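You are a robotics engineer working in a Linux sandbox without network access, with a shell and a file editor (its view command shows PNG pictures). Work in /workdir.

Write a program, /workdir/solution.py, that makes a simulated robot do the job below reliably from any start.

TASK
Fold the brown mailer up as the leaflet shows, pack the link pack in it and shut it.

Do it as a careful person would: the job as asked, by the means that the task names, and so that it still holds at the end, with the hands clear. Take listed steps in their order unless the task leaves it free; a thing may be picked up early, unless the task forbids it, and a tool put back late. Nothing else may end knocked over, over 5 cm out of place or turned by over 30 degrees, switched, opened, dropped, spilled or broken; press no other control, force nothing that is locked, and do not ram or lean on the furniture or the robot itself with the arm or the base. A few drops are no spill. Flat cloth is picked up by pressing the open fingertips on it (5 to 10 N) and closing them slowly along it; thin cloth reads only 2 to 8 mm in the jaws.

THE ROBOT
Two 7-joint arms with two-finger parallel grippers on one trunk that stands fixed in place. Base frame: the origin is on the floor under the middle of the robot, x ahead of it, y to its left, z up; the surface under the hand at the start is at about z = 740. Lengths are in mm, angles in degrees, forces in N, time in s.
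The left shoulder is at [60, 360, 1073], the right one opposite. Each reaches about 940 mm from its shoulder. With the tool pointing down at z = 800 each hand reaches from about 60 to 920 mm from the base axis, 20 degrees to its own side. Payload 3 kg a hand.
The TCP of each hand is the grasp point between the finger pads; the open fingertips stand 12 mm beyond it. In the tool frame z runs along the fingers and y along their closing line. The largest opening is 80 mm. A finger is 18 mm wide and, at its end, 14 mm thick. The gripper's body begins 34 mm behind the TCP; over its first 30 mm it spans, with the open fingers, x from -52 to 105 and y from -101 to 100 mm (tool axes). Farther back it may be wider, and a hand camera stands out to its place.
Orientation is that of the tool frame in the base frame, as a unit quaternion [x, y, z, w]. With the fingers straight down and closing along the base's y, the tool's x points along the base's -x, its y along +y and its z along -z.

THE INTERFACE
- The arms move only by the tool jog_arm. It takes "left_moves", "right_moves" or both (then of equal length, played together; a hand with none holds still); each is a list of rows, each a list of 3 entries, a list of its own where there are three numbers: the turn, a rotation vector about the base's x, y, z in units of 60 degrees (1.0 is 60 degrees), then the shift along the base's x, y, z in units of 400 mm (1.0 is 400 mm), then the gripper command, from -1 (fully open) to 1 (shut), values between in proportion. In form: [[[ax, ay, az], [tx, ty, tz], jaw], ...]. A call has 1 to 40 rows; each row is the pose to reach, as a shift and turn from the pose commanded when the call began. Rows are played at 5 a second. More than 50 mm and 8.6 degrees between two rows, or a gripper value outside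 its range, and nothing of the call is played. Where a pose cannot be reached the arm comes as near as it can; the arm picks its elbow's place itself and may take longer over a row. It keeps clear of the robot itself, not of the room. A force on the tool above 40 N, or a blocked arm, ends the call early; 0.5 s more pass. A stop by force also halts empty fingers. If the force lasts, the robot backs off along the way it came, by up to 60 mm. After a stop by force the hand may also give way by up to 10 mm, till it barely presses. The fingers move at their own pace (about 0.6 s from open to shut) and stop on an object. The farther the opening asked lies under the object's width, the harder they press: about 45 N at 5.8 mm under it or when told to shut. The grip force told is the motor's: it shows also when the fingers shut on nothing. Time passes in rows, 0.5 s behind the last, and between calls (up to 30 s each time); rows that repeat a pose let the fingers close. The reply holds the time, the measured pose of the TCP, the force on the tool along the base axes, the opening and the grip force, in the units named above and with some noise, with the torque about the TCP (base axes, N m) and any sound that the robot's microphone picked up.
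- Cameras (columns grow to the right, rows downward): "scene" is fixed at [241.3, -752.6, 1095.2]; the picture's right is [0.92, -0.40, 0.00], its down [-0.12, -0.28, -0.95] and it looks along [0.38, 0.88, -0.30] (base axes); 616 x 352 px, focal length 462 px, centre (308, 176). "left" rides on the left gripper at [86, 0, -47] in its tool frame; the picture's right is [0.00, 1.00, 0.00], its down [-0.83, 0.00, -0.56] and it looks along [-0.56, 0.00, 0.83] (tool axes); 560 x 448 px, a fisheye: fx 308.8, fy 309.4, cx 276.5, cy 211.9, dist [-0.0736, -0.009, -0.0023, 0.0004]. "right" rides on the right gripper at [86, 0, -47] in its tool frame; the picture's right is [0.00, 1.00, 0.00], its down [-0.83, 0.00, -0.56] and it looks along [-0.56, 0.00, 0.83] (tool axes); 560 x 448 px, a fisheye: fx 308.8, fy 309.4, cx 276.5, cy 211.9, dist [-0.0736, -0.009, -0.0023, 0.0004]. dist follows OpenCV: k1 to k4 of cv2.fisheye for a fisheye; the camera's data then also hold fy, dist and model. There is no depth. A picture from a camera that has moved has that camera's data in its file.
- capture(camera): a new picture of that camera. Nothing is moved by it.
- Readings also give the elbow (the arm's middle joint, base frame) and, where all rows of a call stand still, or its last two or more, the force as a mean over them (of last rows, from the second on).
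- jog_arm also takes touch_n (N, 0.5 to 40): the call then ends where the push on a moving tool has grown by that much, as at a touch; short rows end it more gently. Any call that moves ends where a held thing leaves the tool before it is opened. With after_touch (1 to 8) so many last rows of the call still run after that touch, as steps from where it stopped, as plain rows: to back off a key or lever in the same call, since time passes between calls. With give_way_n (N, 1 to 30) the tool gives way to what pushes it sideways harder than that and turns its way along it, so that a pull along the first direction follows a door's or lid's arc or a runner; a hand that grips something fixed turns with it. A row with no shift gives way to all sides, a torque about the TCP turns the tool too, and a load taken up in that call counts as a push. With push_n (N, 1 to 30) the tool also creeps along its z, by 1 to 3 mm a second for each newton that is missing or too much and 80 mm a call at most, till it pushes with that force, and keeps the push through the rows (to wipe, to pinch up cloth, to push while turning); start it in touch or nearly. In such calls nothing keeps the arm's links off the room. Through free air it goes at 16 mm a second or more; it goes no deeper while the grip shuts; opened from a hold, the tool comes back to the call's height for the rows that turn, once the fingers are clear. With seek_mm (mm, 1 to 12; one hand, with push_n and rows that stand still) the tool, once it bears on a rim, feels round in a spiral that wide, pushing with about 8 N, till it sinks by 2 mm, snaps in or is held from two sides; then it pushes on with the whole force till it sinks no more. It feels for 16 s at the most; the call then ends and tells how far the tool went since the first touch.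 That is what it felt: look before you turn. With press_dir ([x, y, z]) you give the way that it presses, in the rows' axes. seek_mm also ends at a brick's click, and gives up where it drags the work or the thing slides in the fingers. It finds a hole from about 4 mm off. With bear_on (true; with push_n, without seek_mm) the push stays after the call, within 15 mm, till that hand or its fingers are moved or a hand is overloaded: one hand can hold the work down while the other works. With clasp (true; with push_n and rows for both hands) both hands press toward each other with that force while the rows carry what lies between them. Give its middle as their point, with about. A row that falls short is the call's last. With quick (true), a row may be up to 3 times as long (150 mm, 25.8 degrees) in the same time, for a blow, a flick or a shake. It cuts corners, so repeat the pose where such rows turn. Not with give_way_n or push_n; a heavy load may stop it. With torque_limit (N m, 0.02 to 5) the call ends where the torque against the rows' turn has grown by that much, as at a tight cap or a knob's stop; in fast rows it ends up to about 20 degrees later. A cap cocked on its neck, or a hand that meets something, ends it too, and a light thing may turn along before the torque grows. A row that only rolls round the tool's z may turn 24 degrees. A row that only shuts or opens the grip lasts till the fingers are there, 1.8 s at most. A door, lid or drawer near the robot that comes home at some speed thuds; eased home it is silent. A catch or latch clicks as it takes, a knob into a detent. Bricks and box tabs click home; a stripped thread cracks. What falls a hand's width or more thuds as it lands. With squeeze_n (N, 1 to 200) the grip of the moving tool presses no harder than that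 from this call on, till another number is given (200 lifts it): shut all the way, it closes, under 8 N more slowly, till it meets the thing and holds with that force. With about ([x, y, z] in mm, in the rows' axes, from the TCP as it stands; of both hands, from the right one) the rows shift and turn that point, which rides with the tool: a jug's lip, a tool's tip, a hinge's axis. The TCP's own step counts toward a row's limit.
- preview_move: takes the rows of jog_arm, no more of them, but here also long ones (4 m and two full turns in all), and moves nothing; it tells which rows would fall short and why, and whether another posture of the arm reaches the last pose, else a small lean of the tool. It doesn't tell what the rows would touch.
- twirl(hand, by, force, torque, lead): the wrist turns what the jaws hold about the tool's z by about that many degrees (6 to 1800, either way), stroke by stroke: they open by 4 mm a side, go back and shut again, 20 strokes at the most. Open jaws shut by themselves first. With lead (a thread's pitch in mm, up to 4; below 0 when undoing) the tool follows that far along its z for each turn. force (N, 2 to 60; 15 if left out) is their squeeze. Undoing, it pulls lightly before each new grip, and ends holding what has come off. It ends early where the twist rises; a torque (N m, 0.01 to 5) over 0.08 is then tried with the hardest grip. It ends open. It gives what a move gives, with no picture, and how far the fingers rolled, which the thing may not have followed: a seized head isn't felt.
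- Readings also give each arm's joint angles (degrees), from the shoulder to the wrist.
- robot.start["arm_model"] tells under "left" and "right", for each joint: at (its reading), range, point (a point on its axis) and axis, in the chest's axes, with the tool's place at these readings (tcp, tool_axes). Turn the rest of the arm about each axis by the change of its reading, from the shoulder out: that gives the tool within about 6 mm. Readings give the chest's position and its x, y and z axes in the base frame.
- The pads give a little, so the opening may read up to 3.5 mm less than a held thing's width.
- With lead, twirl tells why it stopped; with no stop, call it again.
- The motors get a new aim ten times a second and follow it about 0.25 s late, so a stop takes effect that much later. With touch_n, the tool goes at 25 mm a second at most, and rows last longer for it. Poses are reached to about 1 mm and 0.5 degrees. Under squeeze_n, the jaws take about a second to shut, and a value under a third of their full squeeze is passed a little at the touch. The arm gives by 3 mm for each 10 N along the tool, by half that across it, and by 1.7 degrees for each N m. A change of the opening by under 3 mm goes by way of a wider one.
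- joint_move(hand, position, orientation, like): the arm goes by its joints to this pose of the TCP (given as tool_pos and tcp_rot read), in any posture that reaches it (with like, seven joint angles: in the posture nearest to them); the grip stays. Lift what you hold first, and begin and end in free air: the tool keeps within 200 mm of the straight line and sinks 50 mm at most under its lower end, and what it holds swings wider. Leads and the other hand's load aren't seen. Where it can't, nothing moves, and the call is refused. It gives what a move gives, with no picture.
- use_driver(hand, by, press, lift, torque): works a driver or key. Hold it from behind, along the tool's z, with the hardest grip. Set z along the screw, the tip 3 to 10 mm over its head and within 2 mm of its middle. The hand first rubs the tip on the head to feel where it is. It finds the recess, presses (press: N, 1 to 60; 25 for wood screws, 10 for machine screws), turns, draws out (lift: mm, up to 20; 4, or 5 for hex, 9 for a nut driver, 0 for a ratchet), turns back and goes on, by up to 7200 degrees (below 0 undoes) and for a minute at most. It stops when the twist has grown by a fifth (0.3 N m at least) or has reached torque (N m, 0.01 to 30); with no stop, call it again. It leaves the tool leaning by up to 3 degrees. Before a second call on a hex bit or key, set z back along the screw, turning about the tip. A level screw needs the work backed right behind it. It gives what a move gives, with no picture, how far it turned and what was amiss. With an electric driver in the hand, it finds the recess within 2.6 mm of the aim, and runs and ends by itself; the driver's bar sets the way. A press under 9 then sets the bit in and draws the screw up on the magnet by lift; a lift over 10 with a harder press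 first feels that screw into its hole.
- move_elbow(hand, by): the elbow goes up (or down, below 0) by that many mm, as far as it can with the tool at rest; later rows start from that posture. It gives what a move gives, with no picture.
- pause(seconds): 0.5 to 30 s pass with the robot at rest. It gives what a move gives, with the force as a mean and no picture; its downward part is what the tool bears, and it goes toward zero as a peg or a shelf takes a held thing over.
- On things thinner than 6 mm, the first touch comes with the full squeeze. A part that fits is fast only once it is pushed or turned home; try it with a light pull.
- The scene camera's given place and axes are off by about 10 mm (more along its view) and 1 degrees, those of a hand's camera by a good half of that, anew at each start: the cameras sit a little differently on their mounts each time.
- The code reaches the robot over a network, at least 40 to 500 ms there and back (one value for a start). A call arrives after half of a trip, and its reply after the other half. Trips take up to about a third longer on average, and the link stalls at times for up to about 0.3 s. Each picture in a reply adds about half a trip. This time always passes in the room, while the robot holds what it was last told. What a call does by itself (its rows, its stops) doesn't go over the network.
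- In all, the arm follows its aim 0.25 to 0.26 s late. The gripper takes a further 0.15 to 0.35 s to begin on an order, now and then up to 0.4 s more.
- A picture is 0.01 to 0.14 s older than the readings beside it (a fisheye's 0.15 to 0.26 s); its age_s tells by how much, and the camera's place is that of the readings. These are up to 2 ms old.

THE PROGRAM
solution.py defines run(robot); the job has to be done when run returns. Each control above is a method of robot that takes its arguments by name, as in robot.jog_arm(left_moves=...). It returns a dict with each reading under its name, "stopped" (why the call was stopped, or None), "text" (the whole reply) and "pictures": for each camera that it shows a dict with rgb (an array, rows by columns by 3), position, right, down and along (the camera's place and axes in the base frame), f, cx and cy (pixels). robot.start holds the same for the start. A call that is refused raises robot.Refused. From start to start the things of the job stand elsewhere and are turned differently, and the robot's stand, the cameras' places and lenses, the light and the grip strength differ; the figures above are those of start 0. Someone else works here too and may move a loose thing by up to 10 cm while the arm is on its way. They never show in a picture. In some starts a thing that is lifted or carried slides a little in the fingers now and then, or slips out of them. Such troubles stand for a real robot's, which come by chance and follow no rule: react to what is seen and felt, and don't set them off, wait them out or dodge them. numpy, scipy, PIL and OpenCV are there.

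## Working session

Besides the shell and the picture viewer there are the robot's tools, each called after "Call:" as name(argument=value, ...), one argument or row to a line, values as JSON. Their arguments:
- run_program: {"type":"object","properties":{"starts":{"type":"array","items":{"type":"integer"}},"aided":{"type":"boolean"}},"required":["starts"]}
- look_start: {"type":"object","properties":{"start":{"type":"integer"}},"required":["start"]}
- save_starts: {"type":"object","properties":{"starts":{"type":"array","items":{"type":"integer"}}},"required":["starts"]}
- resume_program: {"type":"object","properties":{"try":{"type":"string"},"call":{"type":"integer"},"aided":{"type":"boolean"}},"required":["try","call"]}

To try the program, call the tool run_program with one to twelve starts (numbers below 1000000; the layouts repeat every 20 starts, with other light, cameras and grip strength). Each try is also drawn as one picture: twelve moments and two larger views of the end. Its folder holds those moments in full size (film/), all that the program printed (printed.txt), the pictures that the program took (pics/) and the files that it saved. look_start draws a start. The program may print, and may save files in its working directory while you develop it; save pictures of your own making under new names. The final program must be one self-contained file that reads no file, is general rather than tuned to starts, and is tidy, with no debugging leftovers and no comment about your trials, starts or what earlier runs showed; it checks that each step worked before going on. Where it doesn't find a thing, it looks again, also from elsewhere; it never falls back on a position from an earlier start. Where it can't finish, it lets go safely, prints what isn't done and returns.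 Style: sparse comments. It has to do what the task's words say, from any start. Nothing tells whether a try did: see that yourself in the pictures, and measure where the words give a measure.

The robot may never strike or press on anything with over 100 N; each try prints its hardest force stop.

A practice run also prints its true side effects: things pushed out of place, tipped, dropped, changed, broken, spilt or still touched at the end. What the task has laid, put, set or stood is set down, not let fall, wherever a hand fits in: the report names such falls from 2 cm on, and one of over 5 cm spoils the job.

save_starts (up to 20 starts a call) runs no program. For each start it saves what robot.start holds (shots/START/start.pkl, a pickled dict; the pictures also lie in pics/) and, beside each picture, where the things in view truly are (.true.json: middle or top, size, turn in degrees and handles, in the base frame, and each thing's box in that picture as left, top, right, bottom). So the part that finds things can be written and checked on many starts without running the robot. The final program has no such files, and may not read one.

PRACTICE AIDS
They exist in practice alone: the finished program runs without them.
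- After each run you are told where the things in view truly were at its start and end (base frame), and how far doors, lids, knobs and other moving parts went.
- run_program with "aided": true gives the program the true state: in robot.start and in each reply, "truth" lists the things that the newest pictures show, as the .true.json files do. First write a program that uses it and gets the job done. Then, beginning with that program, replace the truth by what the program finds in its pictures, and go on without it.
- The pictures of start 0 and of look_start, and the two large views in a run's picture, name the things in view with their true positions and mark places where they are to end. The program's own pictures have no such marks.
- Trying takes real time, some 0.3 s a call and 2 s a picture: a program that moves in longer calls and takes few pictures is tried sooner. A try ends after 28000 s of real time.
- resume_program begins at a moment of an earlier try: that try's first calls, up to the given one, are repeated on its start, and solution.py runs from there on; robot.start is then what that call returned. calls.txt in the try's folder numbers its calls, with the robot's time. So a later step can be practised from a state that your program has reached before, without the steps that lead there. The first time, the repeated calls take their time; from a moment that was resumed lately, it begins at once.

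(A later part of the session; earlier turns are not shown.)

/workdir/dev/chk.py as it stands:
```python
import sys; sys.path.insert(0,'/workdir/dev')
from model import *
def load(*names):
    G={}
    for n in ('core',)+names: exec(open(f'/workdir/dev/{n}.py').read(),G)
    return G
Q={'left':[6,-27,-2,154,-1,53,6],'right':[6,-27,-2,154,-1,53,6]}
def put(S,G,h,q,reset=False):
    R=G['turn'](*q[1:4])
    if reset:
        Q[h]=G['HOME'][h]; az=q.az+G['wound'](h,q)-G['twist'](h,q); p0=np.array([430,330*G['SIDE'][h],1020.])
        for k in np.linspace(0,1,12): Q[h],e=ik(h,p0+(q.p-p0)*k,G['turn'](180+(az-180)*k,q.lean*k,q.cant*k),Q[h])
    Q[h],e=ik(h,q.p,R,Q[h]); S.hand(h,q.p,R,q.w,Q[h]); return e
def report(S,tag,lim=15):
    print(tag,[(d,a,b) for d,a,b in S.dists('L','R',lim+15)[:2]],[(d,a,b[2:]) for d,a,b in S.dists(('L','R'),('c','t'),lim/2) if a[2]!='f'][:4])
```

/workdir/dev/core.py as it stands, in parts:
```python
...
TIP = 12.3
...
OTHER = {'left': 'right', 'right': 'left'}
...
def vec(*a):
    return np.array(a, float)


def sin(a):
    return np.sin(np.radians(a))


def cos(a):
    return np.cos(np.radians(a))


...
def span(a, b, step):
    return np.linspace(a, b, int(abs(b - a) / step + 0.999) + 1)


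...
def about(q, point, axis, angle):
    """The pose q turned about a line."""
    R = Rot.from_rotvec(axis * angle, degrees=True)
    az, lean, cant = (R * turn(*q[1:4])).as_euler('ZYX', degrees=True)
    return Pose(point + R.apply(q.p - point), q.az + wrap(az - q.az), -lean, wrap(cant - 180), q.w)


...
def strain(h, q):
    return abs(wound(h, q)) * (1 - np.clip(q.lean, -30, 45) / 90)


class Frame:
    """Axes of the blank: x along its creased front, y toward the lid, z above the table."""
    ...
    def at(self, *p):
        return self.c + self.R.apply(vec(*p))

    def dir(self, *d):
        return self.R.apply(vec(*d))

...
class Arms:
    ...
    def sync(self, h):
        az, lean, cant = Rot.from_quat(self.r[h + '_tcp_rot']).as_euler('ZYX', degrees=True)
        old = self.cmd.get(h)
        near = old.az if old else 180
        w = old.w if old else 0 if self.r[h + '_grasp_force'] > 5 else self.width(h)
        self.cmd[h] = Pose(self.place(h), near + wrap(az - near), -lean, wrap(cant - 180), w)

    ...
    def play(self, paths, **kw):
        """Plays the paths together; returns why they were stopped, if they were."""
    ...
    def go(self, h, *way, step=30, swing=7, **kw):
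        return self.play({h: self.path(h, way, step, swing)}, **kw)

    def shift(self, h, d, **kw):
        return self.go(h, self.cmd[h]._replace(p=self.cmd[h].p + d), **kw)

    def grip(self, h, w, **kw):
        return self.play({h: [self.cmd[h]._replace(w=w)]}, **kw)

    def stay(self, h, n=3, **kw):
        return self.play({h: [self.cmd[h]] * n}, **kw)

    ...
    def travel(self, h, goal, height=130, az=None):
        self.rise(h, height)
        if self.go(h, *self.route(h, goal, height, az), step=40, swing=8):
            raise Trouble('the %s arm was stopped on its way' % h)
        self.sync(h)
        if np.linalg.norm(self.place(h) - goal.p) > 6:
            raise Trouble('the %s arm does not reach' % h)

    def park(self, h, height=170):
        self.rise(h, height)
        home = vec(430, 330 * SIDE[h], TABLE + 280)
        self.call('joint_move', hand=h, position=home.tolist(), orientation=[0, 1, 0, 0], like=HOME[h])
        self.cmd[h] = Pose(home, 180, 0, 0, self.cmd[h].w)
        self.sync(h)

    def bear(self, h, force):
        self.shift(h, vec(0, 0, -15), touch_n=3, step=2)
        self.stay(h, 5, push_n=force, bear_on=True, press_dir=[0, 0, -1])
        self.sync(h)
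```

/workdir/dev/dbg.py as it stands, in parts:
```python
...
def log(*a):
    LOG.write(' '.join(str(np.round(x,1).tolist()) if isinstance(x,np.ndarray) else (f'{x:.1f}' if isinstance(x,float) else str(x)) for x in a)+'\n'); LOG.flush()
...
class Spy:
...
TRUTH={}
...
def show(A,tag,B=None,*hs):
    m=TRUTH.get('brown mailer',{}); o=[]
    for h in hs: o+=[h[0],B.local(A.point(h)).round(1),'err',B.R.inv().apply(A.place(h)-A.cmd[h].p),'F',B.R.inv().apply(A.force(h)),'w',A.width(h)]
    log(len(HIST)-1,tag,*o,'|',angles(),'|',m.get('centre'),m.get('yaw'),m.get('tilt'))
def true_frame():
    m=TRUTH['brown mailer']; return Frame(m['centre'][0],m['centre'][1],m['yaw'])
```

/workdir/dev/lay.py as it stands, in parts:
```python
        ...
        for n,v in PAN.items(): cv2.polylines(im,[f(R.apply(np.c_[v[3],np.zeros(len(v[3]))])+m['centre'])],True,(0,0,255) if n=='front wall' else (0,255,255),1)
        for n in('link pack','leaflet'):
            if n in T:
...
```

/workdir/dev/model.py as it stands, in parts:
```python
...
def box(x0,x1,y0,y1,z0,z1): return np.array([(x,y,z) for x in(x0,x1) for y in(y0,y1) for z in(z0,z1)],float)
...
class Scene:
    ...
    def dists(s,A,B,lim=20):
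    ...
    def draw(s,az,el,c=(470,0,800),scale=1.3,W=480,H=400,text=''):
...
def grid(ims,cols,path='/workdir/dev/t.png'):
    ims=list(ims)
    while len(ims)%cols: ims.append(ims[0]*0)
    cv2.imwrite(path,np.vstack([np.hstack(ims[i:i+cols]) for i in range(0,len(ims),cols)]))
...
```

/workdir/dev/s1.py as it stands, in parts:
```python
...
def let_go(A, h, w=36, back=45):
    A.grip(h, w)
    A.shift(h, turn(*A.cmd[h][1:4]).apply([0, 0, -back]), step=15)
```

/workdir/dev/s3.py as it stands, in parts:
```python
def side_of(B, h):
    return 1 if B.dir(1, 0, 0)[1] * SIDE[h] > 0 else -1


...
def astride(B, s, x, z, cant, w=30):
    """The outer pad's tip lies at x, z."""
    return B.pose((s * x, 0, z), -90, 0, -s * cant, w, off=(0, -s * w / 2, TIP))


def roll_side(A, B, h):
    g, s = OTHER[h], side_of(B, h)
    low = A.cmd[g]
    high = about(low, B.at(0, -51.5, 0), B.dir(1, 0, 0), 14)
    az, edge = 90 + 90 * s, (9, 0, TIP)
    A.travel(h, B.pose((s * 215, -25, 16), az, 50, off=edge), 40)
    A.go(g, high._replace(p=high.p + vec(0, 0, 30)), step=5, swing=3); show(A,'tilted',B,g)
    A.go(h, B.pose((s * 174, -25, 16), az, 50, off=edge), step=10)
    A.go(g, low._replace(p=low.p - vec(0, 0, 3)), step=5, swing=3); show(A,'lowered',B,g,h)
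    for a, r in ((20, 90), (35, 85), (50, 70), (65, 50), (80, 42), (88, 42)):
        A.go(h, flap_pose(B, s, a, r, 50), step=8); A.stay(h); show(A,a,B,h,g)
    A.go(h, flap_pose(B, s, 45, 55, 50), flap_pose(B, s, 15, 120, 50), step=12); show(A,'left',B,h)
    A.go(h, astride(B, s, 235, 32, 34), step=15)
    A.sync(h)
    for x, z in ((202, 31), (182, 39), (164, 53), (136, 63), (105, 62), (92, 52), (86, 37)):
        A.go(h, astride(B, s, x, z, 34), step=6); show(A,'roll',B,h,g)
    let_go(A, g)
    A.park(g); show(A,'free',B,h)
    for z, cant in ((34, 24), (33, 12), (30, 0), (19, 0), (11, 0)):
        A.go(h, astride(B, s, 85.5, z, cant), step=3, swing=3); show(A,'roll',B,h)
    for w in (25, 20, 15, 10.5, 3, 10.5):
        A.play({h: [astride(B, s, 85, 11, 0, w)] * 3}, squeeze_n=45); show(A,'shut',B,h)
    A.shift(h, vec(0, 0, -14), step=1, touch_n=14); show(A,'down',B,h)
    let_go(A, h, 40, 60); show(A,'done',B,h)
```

```bash
cd /workdir; ./lq | sed -E 's/(rbe|rfe|riw|row|rwt)=[0-9]+ //g'; ./clr - 16; tail -2 runs/043_start16/calls.txt
```

```text
6 pinch r [48.7,-51.9,27.5] F [-0.5,0.4,-0.5] w 2.9 | bw=86 fw=87 lbe=-22 lfe=-23 | [470,-83,742] -90.0 0
7 carried r [48.1,-51.6,27.5] F [0.9,-0.2,0.3] w 2.9 | bw=86 fw=87 lbe=-22 lfe=-23 | [470,-176,742] -90.0 0
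11 ear l [-119.7,83.6,34.7] F [0,0.4,0.2] w 31.9 | bw=86 fw=87 lfe=-23 | [470,-176,742] -90.0 0
12 ear l [-115.3,63.7,33.6] F [-0.6,0.9,0.4] w 31.8 | bw=86 fw=87 lbe=33 lfe=-23 | [470,-176,742] -90.0 0
13 ear l [-101.6,49.4,34.2] F [0,0.8,1.1] w 31.8 | bw=86 fw=87 lbe=62 lfe=-23 | [470,-176,742] -90.0 0
14 ear l [-88.2,45.5,33.7] F [-1.3,0,-0.6] w 31.6 | bw=86 fw=87 lbe=83 lfe=-23 | [470,-176,742] -90.0 0
15 ear l [-82.3,60.1,34.6] F [-1.6,-0.8,0] w 31.7 | bw=86 fw=87 lbe=91 lfe=-23 | [471,-177,742] -91.0 0
16 ear l [-67.3,59.9,33.9] F [-1.5,-0.2,0.1] w 32.0 | bw=86 fw=87 lbe=141 lfe=-23 | [471,-177,742] -91.0 0
18 squeezed l [-67.3,59.3,33.7] F [-0,-1.4,-0.4] w 10.1 | bw=85 fw=86 lbe=168 lfe=-23 | [472,-177,742] -91.0 0
20 out l [-151.2,58.8,34.4] F [0.6,-0,0] w 32.3 | bw=85 fw=87 lbe=93 lfe=-23 | [470,-176,742] -90.0 0
22 ear l [-120.6,-82.8,34] F [-0.1,-0.6,0.5] w 32.3 | bw=85 fw=87 lbe=93 | [470,-176,742] -90.0 0
23 ear l [-114.8,-64.3,34.5] F [0.4,-0.6,0] w 32.2 | bw=85 fw=87 lbe=93 lfe=30 | [471,-176,742] -90.0 0
24 ear l [-101.2,-50.2,35.1] F [-0.5,-1.3,1.7] w 32.2 | bw=85 fw=87 lbe=93 lfe=60 | [471,-176,742] -91.0 0
25 ear l [-88.1,-46.3,35.4] F [-1,1.5,0.1] w 32.5 | bw=85 fw=87 lbe=93 lfe=83 | [470,-176,742] -90.0 0
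26 ear l [-82,-53.5,34.3] F [-1,1.3,0.9] w 32.5 | bw=85 fw=87 lbe=93 lfe=98 | [470,-176,742] -90.0 0
27 ear l [-68.2,-52.9,34.2] F [-0.5,0.6,0.8] w 32.5 | bw=85 fw=87 lbe=93 lfe=136 | [470,-176,742] -90.0 0
29 squeezed l [-68.4,-52.5,34.2] F [0.8,2,-0.2] w 9.2 | bw=85 fw=87 lbe=93 lfe=160 | [469,-175,742] -89.0 0
31 out l [-152.3,-58.2,34.9] F [-0.4,-0.3,-0.6] w 32.0 | bw=85 fw=87 lbe=92 lfe=88 | [470,-176,742] -90.0 0
33 upright l [-74.2,81.9,35] F [0.4,2.1,-0.1] w 31.8 | bw=90 fw=87 lbe=92 lfe=88 | [469,-176,742] -89.0 0
34 upright l [-74.8,92.8,34.3] F [-1,0.7,-0.6] w 32.2 | bw=90 fw=87 lbe=92 lfe=88 | [470,-176,742] -90.0 0
35 upright l [-172.2,113.9,34.3] F [-1.2,0.6,-0.7] w 32.2 | bw=90 fw=87 lbe=92 lfe=88 | [470,-176,742] -90.0 0
36 end | bw=90 fw=87 lbe=92 lfe=88 | [470,-176,742] -90.0 0
39 tilted r [48.5,-59.4,56.7] F [-0.4,0.1,-0.2] w 2.9 | bw=90 fw=87 lbe=92 lfe=88 | [468,-176,784] -90.0 14
41 lowered r [48.9,-52.4,27.2] F [-0.3,-1.4,8.4] w 2.9 | bw=90 fw=87 lbe=92 lfe=88 liw=4 low=9 lwt=4 | [470,-176,742] -90.
43 20 l [-171.9,-26.7,22.8] F [-2.7,0.2,-1.1] w 0.0 | bw=90 fw=87 lbe=92 lfe=88 liw=10 low=12 lwt=10 | [471,-177,742] -90
45 35 l [-158.3,-26.4,40.4] F [-0.5,0.3,-0.4] w 0.0 | bw=90 fw=87 lbe=92 lfe=88 liw=7 low=28 lwt=8 | [471,-177,742] -90.0 0
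47 50 l [-136.1,-26.3,48.2] F [-0.4,0.6,0.2] w 0.0 | bw=90 fw=87 lbe=92 lfe=88 liw=4 low=46 lwt=6 | [471,-177,742] -90.0 0
49 65 l [-113.6,-26.7,43.3] F [-3.6,-0.9,1.1] w 0.0 | bw=90 fw=87 lbe=92 lfe=88 liw=2 low=63 lwt=2 | [471,-177,741] -90.0 0
51 80 l [-98.1,-26.7,40.6] F [-0.9,-0.7,-0.7] w 0.0 | bw=90 fw=87 lbe=92 lfe=88 low=79 | [471,-177,742] -90.0 0
53 88 l [-92.4,-26,42.7] F [-1.7,-0.1,0.6] w 0.0 | bw=90 fw=87 lbe=92 lfe=89 low=86 | [471,-177,742] -90.0 0
54 left l [-201.5,-27,22.7] F [0.5,-0,-0.5] w 0.0 | bw=90 fw=87 lbe=92 lfe=88 low=45 | [471,-177,742] -90.0 0
56 roll l [-189.6,-1,38.3] F [0.5,0.5,0.4] w 30.1 | bw=90 fw=87 lbe=92 lfe=88 low=45 | [471,-177,742] -90.0 0
57 roll l [-170.9,0.3,46.8] F [0.2,0.1,0.5] w 30.1 | bw=90 fw=87 lbe=92 lfe=88 low=46 | [471,-177,742] -90.0 0
58 roll l [-152.7,0.2,60.5] F [0,0.4,-0.6] w 29.8 | bw=90 fw=87 lbe=92 lfe=88 low=59 | [471,-177,742] -90.0 0
59 roll l [-124.6,-0.3,70.9] F [-1.6,0,-0.3] w 30.1 | bw=90 fw=87 lbe=92 lfe=88 liw=2 low=77 lwt=3 | [471,-177,742] -90.
60 roll l [-93.6,-0.5,69.7] F [-1.5,0.3,-1.2] w 29.5 | bw=90 fw=87 lbe=92 lfe=90 liw=9 low=91 lwt=12 | [472,-177,742] -90.0
61 roll l [-79.8,-0.4,59.8] F [-0.3,-1.5,2.2] w 30.1 | bw=90 fw=87 lbe=92 lfe=90 liw=13 low=91 lwt=35 | [472,-177,741] -90
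62 roll l [-73.2,-0.1,46] F [-0.9,1.7,3.5] w 30.5 | bw=90 fw=87 lbe=92 lfe=90 liw=10 low=90 lwt=72 | [472,-177,741] -90.0 0
  ELBOW 65 right [78.8,-421.7,1393]
66 free l [-73.9,-1.1,45.1] F [-0.9,-0.7,3.3] w 30.5 | bw=90 fw=87 lbe=92 lfe=89 liw=7 low=89 lwt=78 | [472,-177,741] -90.0 0
67 roll l [-72.2,-0.2,40.5] F [-0.6,0.6,1.2] w 30.1 | bw=90 fw=87 lbe=92 lfe=90 liw=7 low=90 lwt=95 | [472,-177,741] -90.0 0
68 roll l [-70.2,-0.3,37.3] F [-0.1,-0.6,4] w 30.1 | bw=90 fw=87 lbe=92 lfe=90 liw=16 low=91 lwt=99 | [472,-177,741] -90.0 0
69 roll l [-70.7,-0,30.9] F [1.9,2,3.1] w 30.2 | bw=90 fw=87 lbe=92 lfe=90 liw=35 low=90 lwt=99 | [471,-177,741] -90.0 0
70 roll l [-71.5,-0,19.9] F [-1.9,-0.4,3.9] w 30.7 | bw=90 fw=87 lbe=91 lfe=90 liw=44 low=90 lwt=99 | [472,-174,741] -90.0 0
71 roll l [-70.4,-0,10.8] F [-1,-0.6,4.1] w 30.7 | bw=90 fw=87 lbe=91 lfe=90 liw=52 low=90 lwt=99 | [472,-175,741] -90.0 0
72 shut l [-72.5,-0,9.6] F [-0.8,-0.8,1.1] w 25.4 | bw=90 fw=87 lbe=91 lfe=89 liw=60 low=89 lwt=98 | [472,-176,741] -90.0 0
73 shut l [-74.7,0.2,10.4] F [0.5,-0.3,0.9] w 21.7 | bw=90 fw=87 lbe=89 lfe=89 liw=75 low=89 lwt=88 | [472,-176,742] -90.0 0
74 shut l [-76.7,0.3,10.7] F [0.4,-0.1,0.2] w 15.7 | bw=90 fw=87 lbe=89 lfe=89 liw=98 low=89 lwt=74 | [472,-177,741] -90.0 0
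  STOP 75 stopped in row 3 (left hand): the held thing left the tool; the commanded pose is now the measured one
75 shut l [-80,0.9,9.8] F [-0.5,0.5,0.1] w 9.7 | bw=90 fw=87 lbe=90 lfe=89 liw=101 low=90 lwt=79 | [473,-176,741] -90.0 0
  text 76 heard: click
76 shut l [-83.3,-0.2,11.3] F [-0,-0.9,-0.2] w 9.4 | bw=90 fw=87 lbe=89 lfe=89 liw=99 low=90 lwt=81 | [472,-173,743] -90.0 0
77 shut l [-79.6,-0,10.5] F [0.1,-0.3,-1.2] w 10.6 | bw=90 fw=87 lbe=89 lfe=89 liw=98 low=90 lwt=81 | [472,-176,742] -90.0 0
78 down l [-79.1,0.9,4.4] F [-1.1,-1.6,0.8] w 10.6 | bw=90 fw=87 lbe=89 lfe=89 liw=89 low=89 lwt=90 | [472,-177,741] -90.0 0
80 done l [-79.2,-0.1,65] F [-0.2,0.3,0.1] w 39.7 | bw=90 fw=87 lbe=89 lfe=89 liw=89 low=89 lwt=90 | [472,-175,741] -90.0 0
0:R:bbox-lid 7.6; 0:R:bbox-right lid wing 7.6; 14:L:bbox-left inner wall 2.5; 16:L:cam-left lid wing -2.4; 16:L:stalk-left lid wing 3.7; 16:L:body-left lid wing 7.2; 17:L:bbox-left wall top 3.0; 28:L:bbox-left outer wall 7.9; 35:R:body-lid 4.1; 41:R:body-right lid wing 3.4; 41:L:bbox-t:table 4.7; 55:L:body-pack 0.1; 69:L:bbox-lid -0.4; 71:L:l6a-tuck flap 6.3; 78:L:body-left wall top -0.4; 78:L:body-left outer wall 1.1; 78:L:body-left inner wall 1.0; 79:L:bbox-left lid wing -0.3; 80:L:bbox-tuck flap 2.1
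247 469.9 s joint_move
248 470.2 s capture
```

```bash
cd /workdir
cat > dev/s4.py <<'E'
LID = vec(51.5, 49.4)


def on_lid(lid, a, tuck=0, d=0, out=0):
    """y and z of a point a along the lid and then d along the tuck flap, out beyond their middle plane."""
    last = lid + tuck
    return LID + a * vec(-sin(lid), cos(lid)) + d * vec(-sin(last), cos(last)) + out * vec(cos(last), sin(last))


def tipped(B, p, az, lean, tip, w, off=(0, 0, TIP)):
    """A pose whose top is tipped toward the front of the box."""
    return about(B.pose(p, az, lean, w=w, off=off), B.at(*p), B.dir(1, 0, 0), tip)


def tuck_pose(B, s, lid=0, tuck=0, w=0, d=13):
    return tipped(B, (20 * s, *on_lid(lid, 99.6, tuck, d)), 90 - 90 * s, -8, lid + tuck, w)


def take_tuck(A, B, h):
    s = side_of(B, h)
    A.travel(h, tuck_pose(B, s, -1, 1, 70, 60), 225)
    A.go(h, tuck_pose(B, s, -1, 1, 70), step=15)
    A.grip(h, 0, squeeze_n=60); show(A,'tuck held',B,h)


def fold_wing(A, B, h):
    s = side_of(B, h)

    def pose(x, y, w=32):
        return B.pose((s * x, y + 14 + w / 2, 114), 90 + 90 * s, 72, w=w, off=(9, 0, TIP))
    A.travel(h, pose(150, 68), 130)
    A.go(h, pose(101, 68), step=15)
    for a in (0, 20, 40, 60, 80):
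        A.go(h, pose(72 + 29 * cos(a) + 1.5 * sin(a), 52.5 - 29 * sin(a) + 1.5 * cos(a)), step=5); show(A,f'wing {a}',B,h,OTHER[h])
    for x, y in ((70, 22), (55, 20)):
        A.go(h, pose(x, y), step=5); show(A,'wing',B,h)
    A.grip(h, 9); A.stay(h); show(A,'squeezed',B,h)
    A.grip(h, 32)
    A.go(h, pose(80, 20), step=5)
    A.go(h, pose(150, 20), step=20); show(A,'out',B,h)


def hold_box(A, B, h):
    s = side_of(B, h)
    pose = B.pose((s * 81.5, 0, 59), 90 + 90 * s, 75, w=60, off=(-9, 0, TIP))
    A.go(h, pose._replace(p=pose.p + B.dir(s * 50, 0, 8)), pose, step=20)
    A.bear(h, 22); show(A,'box held',B,h)


def open_lid(A, B, h):
    """Swings the lid back by its tuck flap, which creases that flap on the way."""
    s = side_of(B, h)
    for lid in (-20, -40, -60, -80, -95):
        A.go(h, *[tuck_pose(B, s, a, -1.2 * a) for a in span(lid + 15, lid, 5)], step=8); show(A,f'open {lid}',B,h)
    A.go(h, *[tuck_pose(B, s, a, 60 + (-a - 55) * 54 / 40) for a in span(-90, -55, 5)], step=8); show(A,'eased',B,h)
    let_go(A, h, 40, 50); show(A,'opened',B,h)


def pack_in(A, B, h, P):
    def pose(F, z, w, az=180, y=0):
        return F.pose((0, y, z), az, w=w)
    az = min((0, 180), key=lambda a: strain(h, pose(P, 19, 0, a)))
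    A.travel(h, pose(P, 60, 75, az), 220)
    A.go(h, pose(P, 19, 75, az), step=15)
    A.grip(h, 0, squeeze_n=25); show(A,'pack',B,h)
    A.travel(h, pose(B, 90, 0), 90); show(A,'over',B,h); log(TRUTH['link pack'])
    for z in (60, 45, 36, 29):
        A.go(h, pose(B, z, 0), step=5); show(A,'down',B,h)
    A.grip(h, 57); show(A,'let',B,h); log(TRUTH['link pack'])
    A.go(h, pose(B, 90, 57), step=10); show(A,'up',B,h); log(TRUTH['link pack'])


def shut_lid(A, B, h, w=50):
    """One finger leads the lid, the other bends the tuck flap in behind the front wall."""
    s = side_of(B, h)
    az = 90 + 90 * s

    def behind(lid, x=52, tip=-15):
        return tipped(B, (s * x, *on_lid(lid, 80, out=1.5)), az, 62, tip, w, (-9 if lid > tip else 9, -s * (w / 2 + 14), TIP))

    def vee(lid, tuck, d=24):
        p = on_lid(lid, 99.6, tuck, d, 1.5)
        tip = lid - 90 + np.degrees(np.arcsin((d * sin(tuck) + 1.5 - 1.5 * cos(tuck)) / w))
        return tipped(B, (s * 52, *p), az, 62, tip, w, (-9, -s * w / 2, TIP))
    A.travel(h, behind(-78, 130), 200)
    A.go(h, behind(-78), step=20); show(A,'behind',B,h)
    for lid in (-40, -10, 20, 45):
        A.go(h, *[behind(a) for a in span(lid - 25, lid, 8)], step=12); show(A,f'sweep {lid}',B,h)
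    A.go(h, behind(48, tip=-42), step=8); show(A,'rolled',B,h)
    for lid, tuck in ((48, 0), (48, 30), (50, 60), (53, 85), (57, 105), (62, 112), (67, 112), (71, 108)):
        A.go(h, vee(lid, tuck), step=4, swing=4); show(A,f'vee {lid} {tuck}',B,h)
    for lid in (74, 80, 86, 90, 92):
        A.go(h, tipped(B, (s * 52, *on_lid(lid, 55, out=1.5)), az, 62, min(0, 90 - lid) - 3, 80, (-9, s * 40, TIP)), step=3); show(A,f'shut {lid}',B,h)
    A.shift(h, vec(0, 0, 40), step=5); show(A,'off',B,h)
E
cat > dev/c1.py <<'E'
from chk import *
G=load('s1','s3','s4'); globals().update({k:G[k] for k in ('Frame','tuck_pose','tipped','on_lid','TIP','sin','cos')})
B=Frame(472,-90,-90); base=dict(fw=87,bw=90,fe=90,be=90,ow=90,wt=90,iw=90)
S=Scene(); ims=[]
def card(**k): S.card({**base,**k},B.c,B.yaw)
def shot(t): ims.append(S.draw(-100,10,c=(500,-90,850),scale=1.0,W=400,H=330,text=t)); ims.append(S.draw(170,25,c=(500,-90,850),scale=1.0,W=400,H=330))
wing=lambda s,x,y,w=32:B.pose((s*x,y+14+w/2,114),90+90*s,72,w=w,off=(9,0,TIP))
for g,h,s in(('right','left',-1),('left','right',1)):
    card(); e=put(S,G,g,tuck_pose(B,-s),True),put(S,G,h,wing(s,101,68),True); report(S,('wing0',np.round(e,2)))
    card(W=140); e=put(S,G,h,wing(s,55,20)); report(S,('wing1',round(e,2))); print(Q[h].round(),Q[g].round())
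shot('wing')
card(W=92); e=put(S,G,'right',B.pose((81.5,0,51),180,75,w=60,off=(-9,0,TIP))); report(S,('hold',round(e,2)),24)
for l in(-30,-60,-95):
    card(W=92,lid=l,tf=-1.2*l); e=put(S,G,'left',tuck_pose(B,-1,l,-1.2*l)); report(S,(l,round(e,2)),24)
shot('open')
card(W=92,lid=-52,tf=58); e=put(S,G,'left',B.pose((0,0,29),180,w=57)); report(S,('pack',round(e,2)),24); print(S.dists('L:f','c',6)); shot('pack')
s=-1;w=50
def behind(lid,x=52,tip=-15): return tipped(B,(s*x,*on_lid(lid,80,out=1.5)),0,62,tip,w,(-9 if lid>tip else 9,-s*(w/2+14),TIP))
def vee(lid,tuck,d=24):
    p=on_lid(lid,99.6,tuck,d,1.5); tip=lid-90+np.degrees(np.arcsin((d*sin(tuck)+1.5-1.5*cos(tuck))/w))
    return tipped(B,(s*52,*p),0,62,tip,w,(-9,-s*w/2,TIP))
put(S,G,'left',behind(-78),True)
for l in(-78,-50,-20,0,20,45):
    card(W=92,lid=max(l,-52),tf=58); e=put(S,G,'left',behind(l)); report(S,(l,round(e,2)),24); print('   ',S.dists('L:f','c',6),Q['left'].round())
for l,t in((48,0),(50,60),(57,105),(67,112),(71,108)):
    card(W=92,lid=l,tf=max(t,58)); e=put(S,G,'left',vee(l,t)); report(S,(l,t,round(e,2)),24); print('   ',S.dists('L:f','c',6),Q['left'].round())
shot('vee')
grid(ims,4)
E
cd dev; python3 c1.py
```

```text
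('wing0', array([0., 0.])) [] []
('wing1', np.float64(0.0)) [] []
[  8.  33.  19. 123. 101.  55.  24.] [ 27.   9.   0. 134.  13.  34. -73.]
('wing0', array([0., 0.])) [] []
('wing1', np.float64(0.0)) [] []
[ -2.  27.   6. 132.  85.  70.  22.] [ 29.  24.  13. 113.   1.  38. -50.]
('hold', np.float64(0.0)) [] []
(-30, np.float64(0.0)) [] []
(-60, np.float64(0.0)) [] []
(-95, np.float64(0.0)) [] []
('pack', np.float64(0.0)) [(31.5, 'L:bbox', 'R:f+'), (31.5, 'L:bbox', 'R:f-')] [(-7.9, 'L:body', 'lid')]
[(1.4, 'L:f+', 'c:back wall'), (1.6, 'L:f+', 'c:lid'), (3.7, 'L:f-', 'c:front wall')]
(-78, np.float64(0.75)) [] []
    [] [   6.   84.   25.   41. -133.  -33. -101.]
(-50, np.float64(0.64)) [] []
    [(-10.5, 'L:f+', 'c:lid'), (-9.9, 'L:f+', 'c:left lid wing')] [  -0.   89.   46.   37. -161.  -33.  -87.]
(-20, np.float64(0.36)) [] []
    [(-7.3, 'L:f+', 'c:lid'), (-6.4, 'L:f+', 'c:left lid wing')] [ -10.   81.   52.   62. -164.  -33.  -87.]
(0, np.float64(0.24)) [] []
    [(-3.8, 'L:f+', 'c:lid'), (-1.7, 'L:f+', 'c:left lid wing'), (-0.6, 'L:f+', 'c:tuck flap')] [ -13.   77.   54.   72. -164.  -33.  -86.]
(20, np.float64(0.12)) [] []
    [(0.0, 'L:f+', 'c:lid'), (1.6, 'L:f+', 'c:left lid wing')] [ -17.   76.   56.   82. -164.  -33.  -88.]
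(45, np.float64(0.0)) [] []
    [(0.0, 'L:f+', 'c:lid'), (6.0, 'L:f+', 'c:left lid wing')] [ -20.   76.   56.   89. -164.  -33.  -92.]
(48, 0, np.float64(0.21)) [] []
    [(0.0, 'L:f-', 'c:lid')] [ -20.   79.   58.   90. -164.  -33.  -68.]
(50, 60, np.float64(0.0)) [] []
    [(0.0, 'L:f+', 'c:tuck flap'), (0.0, 'L:f-', 'c:lid')] [ -27.   75.   59.  105. -164.  -24.  -94.]
(57, 105, np.float64(0.0)) [] []
    [(0.0, 'L:f+', 'c:tuck flap'), (0.0, 'L:f-', 'c:lid')] [ -29.   77.   60.  108. -164.  -16. -107.]
(67, 112, np.float64(0.0)) [] []
    [(0.0, 'L:f+', 'c:tuck flap'), (0.0, 'L:f-', 'c:lid'), (3.7, 'L:f+', 'c:lid')] [ -33.   80.   60.  111. -164.   -9. -119.]
(71, 108, np.float64(0.0)) [] []
    [(0.0, 'L:f+', 'c:tuck flap'), (0.0, 'L:f-', 'c:lid'), (5.6, 'L:f+', 'c:lid')] [ -35.   82.   61.  114. -164.   -6. -126.]
```

```bash
cd /workdir/dev; sed -i "s/^put(S,G,'left',behind(-78),True)/put(S,G,'left',wing(-1,101,68),True)/" c1.py; python3 c1.py | tail -22 | grep -v '^(.*\[\] \[\]' 
```

```text
    [] [14. 51. 11. 94. 78. 54. 58.]
    [(-10.5, 'L:f+', 'c:lid'), (-9.9, 'L:f+', 'c:left lid wing')] [ 13.  45.  11. 100.  78.  54.  59.]
    [(-7.3, 'L:f+', 'c:lid'), (-6.4, 'L:f+', 'c:left lid wing')] [ 13.  38.  13. 108.  81.  53.  57.]
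    [(-3.8, 'L:f+', 'c:lid'), (-1.7, 'L:f+', 'c:left lid wing'), (-0.6, 'L:f+', 'c:tuck flap')] [ 14.  33.  14. 113.  83.  52.  57.]
    [(0.0, 'L:f+', 'c:lid'), (1.6, 'L:f+', 'c:left lid wing')] [ 14.  31.  15. 118.  86.  51.  54.]
    [(0.0, 'L:f+', 'c:lid'), (6.0, 'L:f+', 'c:left lid wing')] [ 14.  31.  16. 122.  90.  50.  49.]
    [(0.0, 'L:f-', 'c:lid')] [ 12.  29.  17. 125.  83.  62.  75.]
    [(0.0, 'L:f+', 'c:tuck flap'), (0.0, 'L:f-', 'c:lid')] [ 14.  25.  19. 131.  97.  48.  43.]
    [(0.0, 'L:f+', 'c:tuck flap'), (0.0, 'L:f-', 'c:lid')] [ 15.  27.  19. 131. 105.  45.  26.]
    [(0.0, 'L:f+', 'c:tuck flap'), (0.0, 'L:f-', 'c:lid'), (3.7, 'L:f+', 'c:lid')] [ 16.  29.  19. 131. 114.  43.  11.]
    [(0.0, 'L:f+', 'c:tuck flap'), (0.0, 'L:f-', 'c:lid'), (5.6, 'L:f+', 'c:lid')] [ 17.  29.  19. 132. 118.  43.   3.]
```

View /workdir/dev/t.png

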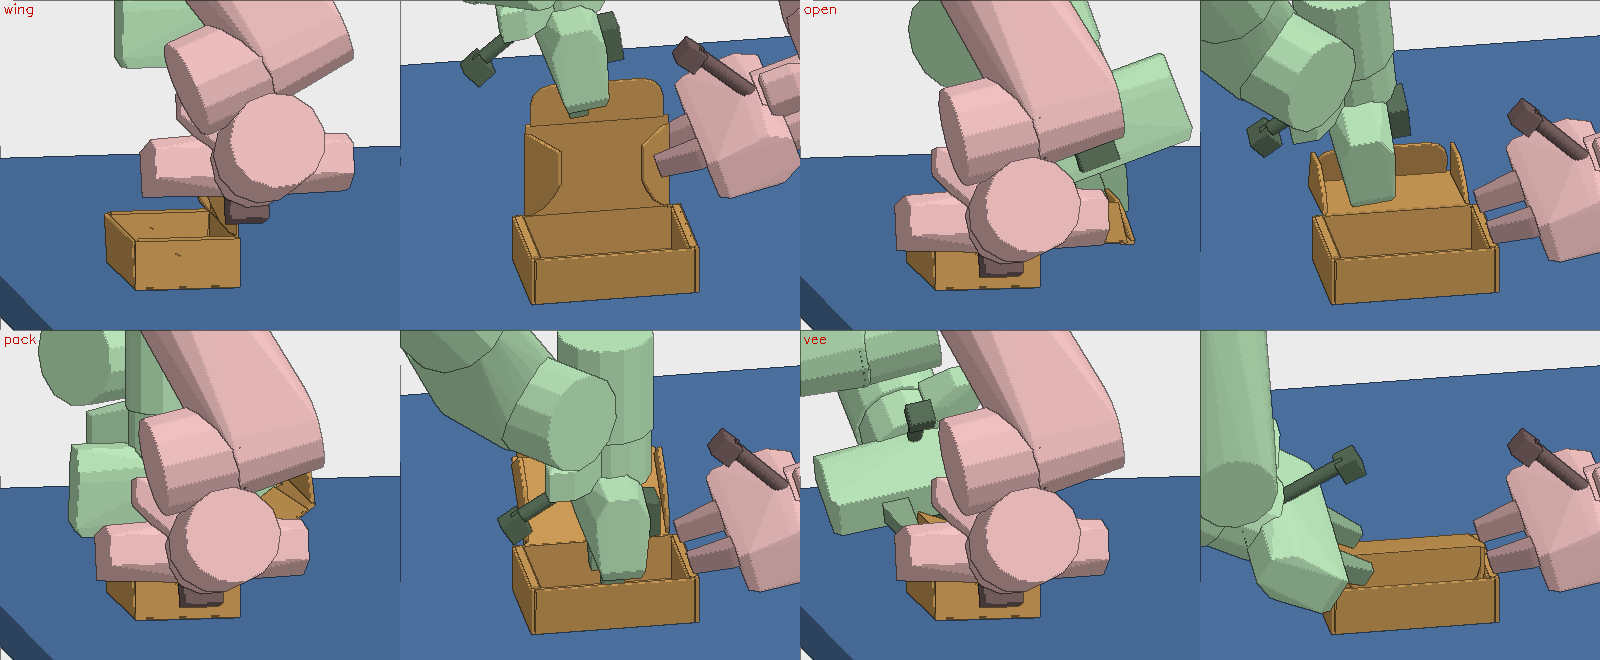

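```bash
cd /workdir; cat > dev/e21.py <<'E'
def run(robot):
    A=Arms(Spy(robot)); A.robot.capture(camera='scene'); B=true_frame()
    take_tuck(A,B,'right')
    fold_wing(A,true_frame(),'left'); A.robot.capture(camera='left')
    let_go(A,'right',50,50); A.park('right',250); A.robot.capture(camera='scene'); B=true_frame()
    take_tuck(A,B,'left'); B=true_frame()
    B=Frame(B.c[0],-90,-90); A.go('left',tuck_pose(B,-1,-1,1),step=15); A.robot.capture(camera='scene'); show(A,'moved',B,'left'); B=true_frame()
    fold_wing(A,B,'right'); A.robot.capture(camera='right'); B=true_frame()
    hold_box(A,B,'right')
    open_lid(A,B,'left'); A.robot.capture(camera='right'); A.robot.capture(camera='left')
E
sed -i 's/s\/(l\[fb\]e|tf|l)=-?\[0-9\] \/\/g;/s\/([lr][fb]e|[lr]iw|[lr]ow|[lr]wt)=(8[5-9]|9[0-4]) \/\/g;/' lq; cat lq; ./mk core dbg s1 s2 s3 s4 e21
```

```text
#!/bin/bash
# lq [from-regex]: compact log of the last run
./lg | sed -E 's/err \[[^]]*\] //g; s/([lr][fb]e|[lr]iw|[lr]ow|[lr]wt)=(8[5-9]|9[0-4]) //g; s/(\] F \[[^]]*\] w [0-9.]+) [lr] \[.*w [0-9.]+ \|/\1 |/; s/\.0([],])/\1/g; s/, /,/g' | grep -v '^   N' | sed -n "/${1:-.}/,\$p" | cut -c1-200
```

Call:
resume_program(
  try="043_start16",
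  call=248,
  aided=true,
)

```text
start 16: the program ran to its end; ended at 572 s after 58 calls; force stops 0; side effects: mailer right roll is still touched; picture: runs/044_start16/film.png
truly, at the start (base frame, mm): brown mailer middle [464.0, -106.0, 741.0], turned -148.0 degrees; link pack middle [446.0, 184.0, 755.0], turned -1.0 degrees; brown mailer inside top [466.0, -109.0, 743.0], turned -148.0 degrees; brown mailer right lid wing middle [468.0, -281.0, 741.0], turned to 0.0 degrees (shut 90.0, open 0.0); brown mailer tuck flap middle [580.0, -293.0, 741.0], turned to -0.0 degrees (shut 90.0, open 0.0); brown mailer lid middle [543.0, -233.0, 741.0], turned to -0.0 degrees (shut 90.0, open 0.0); brown mailer right back ear middle [416.0, -222.0, 741.0], turned to 0.0 degrees (shut 90.0, open 0.0); brown mailer back wall middle [504.0, -170.0, 741.0], turned to -0.0 degrees (shut 90.0, open 0.0); brown mailer left lid wing middle [619.0, -187.0, 741.0], turned to 0.0 degrees (shut 90.0, open 0.0); brown mailer right outer wall middle [373.0, -162.0, 741.0], turned to -0.0 degrees (shut 90.0, open 0.0); brown mailer right wall top middle [350.0, -177.0, 741.0], turned to -0.0 degrees (shut 90.0, open 0.0); brown mailer left back ear middle [590.0, -115.0, 741.0], turned to 0.0 degrees (shut 90.0, open 0.0); brown mailer right inner wall middle [327.0, -191.0, 741.0], turned to 0.0 degrees (shut 90.0, open 0.0); brown mailer left front ear middle [512.0, 11.0, 741.0], turned to -0.0 degrees (shut 90.0, open 0.0); brown mailer left outer wall middle [556.0, -49.0, 741.0], turned to -0.0 degrees (shut 90.0, open 0.0); brown mailer right front ear middle [339.0, -96.0, 741.0], turned to -0.0 degrees (shut 90.0, open 0.0)
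truly, at the end (base frame, mm): brown mailer middle [468.0, -90.0, 741.0], turned -90.0 degrees; link pack middle [446.0, 184.0, 755.0], turned -1.0 degrees; brown mailer inside top [472.0, -90.0, 743.0], turned -90.0 degrees; brown mailer right wall top middle [468.0, -170.0, 789.0], turned to 94.7 degrees (shut 90.0, open 0.0); brown mailer right outer wall middle [468.0, -173.0, 766.0], turned to 90.0 degrees (shut 90.0, open 0.0); brown mailer right inner wall middle [468.0, -166.0, 766.0], turned to 84.4 degrees (shut 90.0, open 0.0); brown mailer tuck flap middle [590.0, -90.0, 877.0], turned to 57.4 degrees (shut 90.0, open 0.0); brown mailer right lid wing middle [546.0, -163.0, 837.0], turned to 86.5 degrees (shut 90.0, open 0.0); brown mailer left lid wing middle [546.0, -17.0, 837.0], turned to 88.0 degrees (shut 90.0, open 0.0); brown mailer lid middle [556.0, -90.0, 823.0], turned to -48.1 degrees (shut 90.0, open 0.0); brown mailer back wall middle [520.0, -90.0, 766.0], turned to 90.5 degrees (shut 90.0, open 0.0); brown mailer front wall middle [416.0, -90.0, 765.0], turned to 86.8 degrees (shut 90.0, open 0.0); brown mailer left back ear middle [498.0, -9.0, 764.0], turned to 88.7 degrees (shut 90.0, open 0.0); brown mailer left front ear middle [438.0, -9.0, 765.0], turned to 87.4 degrees (shut 90.0, open 0.0); brown mailer left inner wall middle [468.0, -2.0, 790.0], turned to 63.9 degrees (shut 90.0, open 0.0); brown mailer left outer wall middle [468.0, 8.0, 761.0], turned to 52.0 degrees (shut 90.0, open 0.0)
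truly, parts that move: brown mailer right lid wing turns from 90 (shut) to 0 (open) degrees: 0 at the start, 0 to 157.4 on the way, 86.5 at the end; brown mailer tuck flap turns from 90 (shut) to 0 (open) degrees: -0 at the start, -0 to 112.7 on the way, 57.4 at the end; brown mailer lid turns from 90 (shut) to 0 (open) degrees: -0 at the start, -91.3 to 1.4 on the way, -48.1 at the end; brown mailer right back ear turns from 90 (shut) to 0 (open) degrees: 0 at the start, 0 to 89.4 on the way, 89.4 at the end; brown mailer back wall turns from 90 (shut) to 0 (open) degrees: -0 at the start, -0 to 90.6 on the way, 90.5 at the end; brown mailer left lid wing turns from 90 (shut) to 0 (open) degrees: 0 at the start, 0 to 159.5 on the way, 88 at the end; brown mailer right outer wall turns from 90 (shut) to 0 (open) degrees: -0 at the start, -0 to 90.3 on the way, 90 at the end; brown mailer right wall top turns from 90 (shut) to 0 (open) degrees: -0 at the start, -0 to 94.7 on the way, 94.7 at the end
```

```bash
cd /workdir; ./lq; ./clr - 16; tail -2 $(ls -d runs/*|tail -1)/calls.txt
```

```text
4 tuck held r [19.9,52.1,161.4] F [0.6,0.6,0.1] w 2.5 | bw=88 fw=87 liw=107 lwt=70 | [471,-175,742] -90.0 0
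7 wing 0 l [-103.4,82.8,105.8] F [0.2,0.5,0.1] w 31.8 | bw=88 fw=87 liw=106 lW=2 lwt=70 | [469,-175,7
8 wing 20 l [-102.4,73.7,105.8] F [-1,2,-0.4] w 31.6 | bw=88 fw=87 liw=106 lW=11 lwt=70 tf=4 | [459,-1
9 wing 40 l [-99.4,64.7,105.9] F [-3.6,2.1,-0.8] w 31.6 | bw=88 fw=87 liw=106 lW=25 lwt=70 tf=5 | [455,-1
10 wing 60 l [-91.1,57,106] F [-3.2,1.1,0.9] w 31.7 | bw=88 fw=87 liw=106 lW=52 lwt=70 tf=4 | [460,-1
11 wing 80 l [-81.5,53.9,106] F [-2,1.2,-0.5] w 31.8 | bw=88 fw=87 liw=106 lW=76 lwt=70 tf=2 | [465,-
12 wing l [-73.3,51.9,106.3] F [-3.9,2,0] w 32.0 | bw=88 fw=87 liw=105 lW=94 lwt=70 tf=2 | [465,-177,742] -90.0 1
13 wing l [-57.5,48.3,106.1] F [-2,-0.7,0.1] w 31.9 | bw=88 fw=87 liw=105 lW=133 lwt=70 tf=2 | [468,-176,742] -90.0 0
15 squeezed l [-57.7,48.4,105.9] F [-0.6,1.6,-1.1] w 9.1 | bw=88 fw=87 liw=64 lW=159 low=52 lwt=55 | [468,-176,742] -90.0 0
18 out l [-152.1,48.4,105.9] F [0.1,0.7,-0.3] w 31.9 | bw=88 fw=87 liw=64 lW=88 low=52 lwt=55 | [470,-175,742] -90.0 0
28 tuck held l [-19.2,53.8,162.5] F [-0.7,0.2,-0.3] w 2.9 | bw=88 fw=87 liw=64 lW=88 low=52 lwt=55 | [470,-175,742] -90.0 0
30 moved l [-19.7,53.4,162.5] F [1.5,1,2.2] w 2.9 | bw=88 fw=87 liw=64 lW=88 low=52 lwt=55 | [469,-90,742] -90.0 0
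33 wing 0 r [103.7,83.9,106] F [0,0.1,0.1] w 32.0 | bw=88 fw=87 liw=64 lW=88 low=52 lwt=55 rW=3 | [469,-90,
34 wing 20 r [102.3,74.1,105.5] F [0.6,3.2,3.2] w 31.9 | bw=88 fw=87 liw=64 lW=88 low=52 lwt=55 rW=20 | [469,-90.
35 wing 40 r [98.8,65.3,105.7] F [3.1,3,0.9] w 31.8 | bw=88 fw=87 liw=64 lW=88 low=52 lwt=55 rW=34 | [467,-89,
36 wing 60 r [90.6,58.2,105.2] F [2.4,0.8,2.5] w 31.8 | bw=88 fw=87 liw=64 lW=88 low=52 lwt=55 rW=57 | [467,-89.0
37 wing 80 r [81.3,54,105.2] F [1.7,1.2,0.5] w 31.8 | bw=88 fw=87 liw=64 lW=88 low=52 lwt=55 rW=78 | [467,-89.
38 wing r [74.8,52,105.5] F [2.6,3.1,-0.4] w 31.8 | bw=88 fw=87 liw=64 lW=88 low=52 lwt=55 rW=92 | [467,-89,742] -91.0 0
39 wing r [57.8,48.6,105.3] F [2,-1.4,-0.7] w 32.1 | bw=88 fw=87 liw=64 lW=88 low=52 lwt=55 rW=131 tf=2 | [467,-89,742] -90.0 0
41 squeezed r [57.9,49.5,105.4] F [2.9,1.6,0.4] w 9.2 | bw=89 fw=87 liw=64 lW=88 low=52 lwt=55 rW=157 | [468,-89,742] -90.0 0
44 out r [153.3,49.5,104] F [-0.6,0,0.1] w 32.6 | bw=89 fw=87 liw=64 lW=88 low=52 lwt=55 rW=86 | [468,-90,742] -90.0 0
48 box held r [77.8,0.9,58.8] F [-1.1,-3.9,21.7] w 59.9 | bw=89 fw=87 liw=64 lW=88 low=52 lwt=55 rW=86 | [468,-90,742] -90.0 0
49 open -20 l [-19.6,84.2,158.2] F [-1.9,-2.7,5.2] w 2.8 | bw=85 fw=87 liw=64 lW=88 low=52 lwt=55 l=-11 rW=86 tf=19 | [468,-90,741] -90.0 0
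50 open -40 l [-19.6,114.1,142.6] F [-0.7,0.7,5.6] w 2.8 | bw=85 fw=87 liw=64 lW=88 low=52 lwt=55 l=-31 rW=86 tf=44 | [469,-90,741] -90.0 0
51 open -60 l [-19.7,137.5,116] F [0.8,2.4,5.4] w 2.8 | bw=85 fw=87 liw=64 lW=88 low=52 lwt=55 l=-52 rW=86 tf=69 | [469,-90,741] -90.0 0
52 open -80 l [-19.7,148,82.2] F [1.1,3.9,3.4] w 2.8 | bw=87 fw=87 liw=64 lW=88 low=52 lwt=55 l=-76 riw=84 rW=86 rwt=95 tf=95 | [468,-90,741] -90.0 0
53 open -95 l [-19.9,148.8,55.8] F [0.4,4.2,2.3] w 2.8 | bw=88 fw=87 liw=64 lW=88 low=52 lwt=55 l=-91 riw=84 rW=86 rwt=95 tf=113 | [468,-90,741] -90.0 0
54 eased l [-19.2,131.8,120.5] F [-0.9,0.7,-0.5] w 2.8 | bw=91 fw=87 liw=64 lW=88 low=52 lwt=55 l=-56 riw=84 rW=86 rwt=95 tf=60 | [468,-90,742] -90.0 0
56 opened l [-26.8,127.1,168.7] F [-0.8,0.7,-0.2] w 39.5 | bw=90 fw=87 liw=64 lW=88 low=52 lwt=55 l=-48 riw=84 rW=86 rwt=95 tf=57 | [468,-90,741] -90.0 0
55:L:body-tuck flap 4.8
305 571.3 s capture
306 571.7 s capture
```

```bash
cd /workdir
python3 - <<'E'
s=open('dev/s3.py').read()
i=s.index("    for w in (25, 20, 15, 10.5, 3")
s=s[:i]+'''    seat(A, B, h)


def seat(A, B, h):
    s = side_of(B, h)
    for w in (25, 20, 15, 10.5, 3):
        A.play({h: [astride(B, s, 85, 11, 0, w if w > 3 else 10)._replace(w=w)] * 3}, squeeze_n=45); show(A,'shut',B,h)
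    A.stay(h, 4, squeeze_n=7); show(A,'light',B,h); log(A.r[h+'_grasp_force'])
    A.stay(h, 8, push_n=26); A.sync(h); show(A,'down',B,h)
    let_go(A, h, 40, 60); show(A,'done',B,h)
'''
s=s.replace("B.pose((s * x, 0, z), -90, 0, -s * cant","B.pose((s * x, -3, z), -90, 0, -s * cant")
open('dev/s3.py','w').write(s)
s=open('dev/s4.py').read()
s=s.replace("(55, 20)","(53, 20)").replace("A.grip(h, 9)","A.grip(h, 8)")
s=s.replace("    A.grip(h, 0, squeeze_n=60); show","    A.grip(h, 0, squeeze_n=60)\n    A.shift(h, vec(0, 0, -2), step=1); show")
open('dev/s4.py','w').write(s)
E
cat > dev/e22.py <<'E'
def run(robot):
    A=Arms(Spy(robot)); A.robot.capture(camera='scene'); B=true_frame(); show(A,'start')
    A.travel('left',astride(B,-1,92,70,0),130); A.go('left',astride(B,-1,92,30,0),astride(B,-1,85.5,11,0),step=8); show(A,'astride',B,'left')
    seat(A,B,'left'); A.shift('left',B.dir(0,-40,0)); A.park('left'); A.robot.capture(camera='scene'); B=true_frame()
    take_tuck(A,B,'right')
    fold_wing(A,true_frame(),'left')
    let_go(A,'right',50,50); A.park('right',250); A.robot.capture(camera='scene'); B=true_frame()
    take_tuck(A,B,'left'); B=true_frame()
    B=Frame(B.c[0],-90,-90); A.go('left',tuck_pose(B,-1,-1,1),step=15); A.shift('left',vec(0,0,-2),step=1); A.robot.capture(camera='scene'); show(A,'moved',B,'left'); B=true_frame()
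    fold_wing(A,B,'right'); A.robot.capture(camera='right'); B=true_frame()
    hold_box(A,B,'right')
    open_lid(A,B,'left'); A.robot.capture(camera='right'); A.robot.capture(camera='scene'); B=true_frame()
    t=TRUTH['link pack']; pack_in(A,B,'left',Frame(*t['centre'][:2],t['yaw'])); A.robot.capture(camera='left'); A.robot.capture(camera='right'); B=true_frame()
    shut_lid(A,B,'left'); A.robot.capture(camera='right'); A.park('left'); A.shift('right',vec(0,0,15),step=4); A.park('right'); A.robot.pause(seconds=5); A.robot.capture(camera='scene'); show(A,'end')
E
./mk core dbg s1 s2 s3 s4 e22
```

```text
(no output)
```

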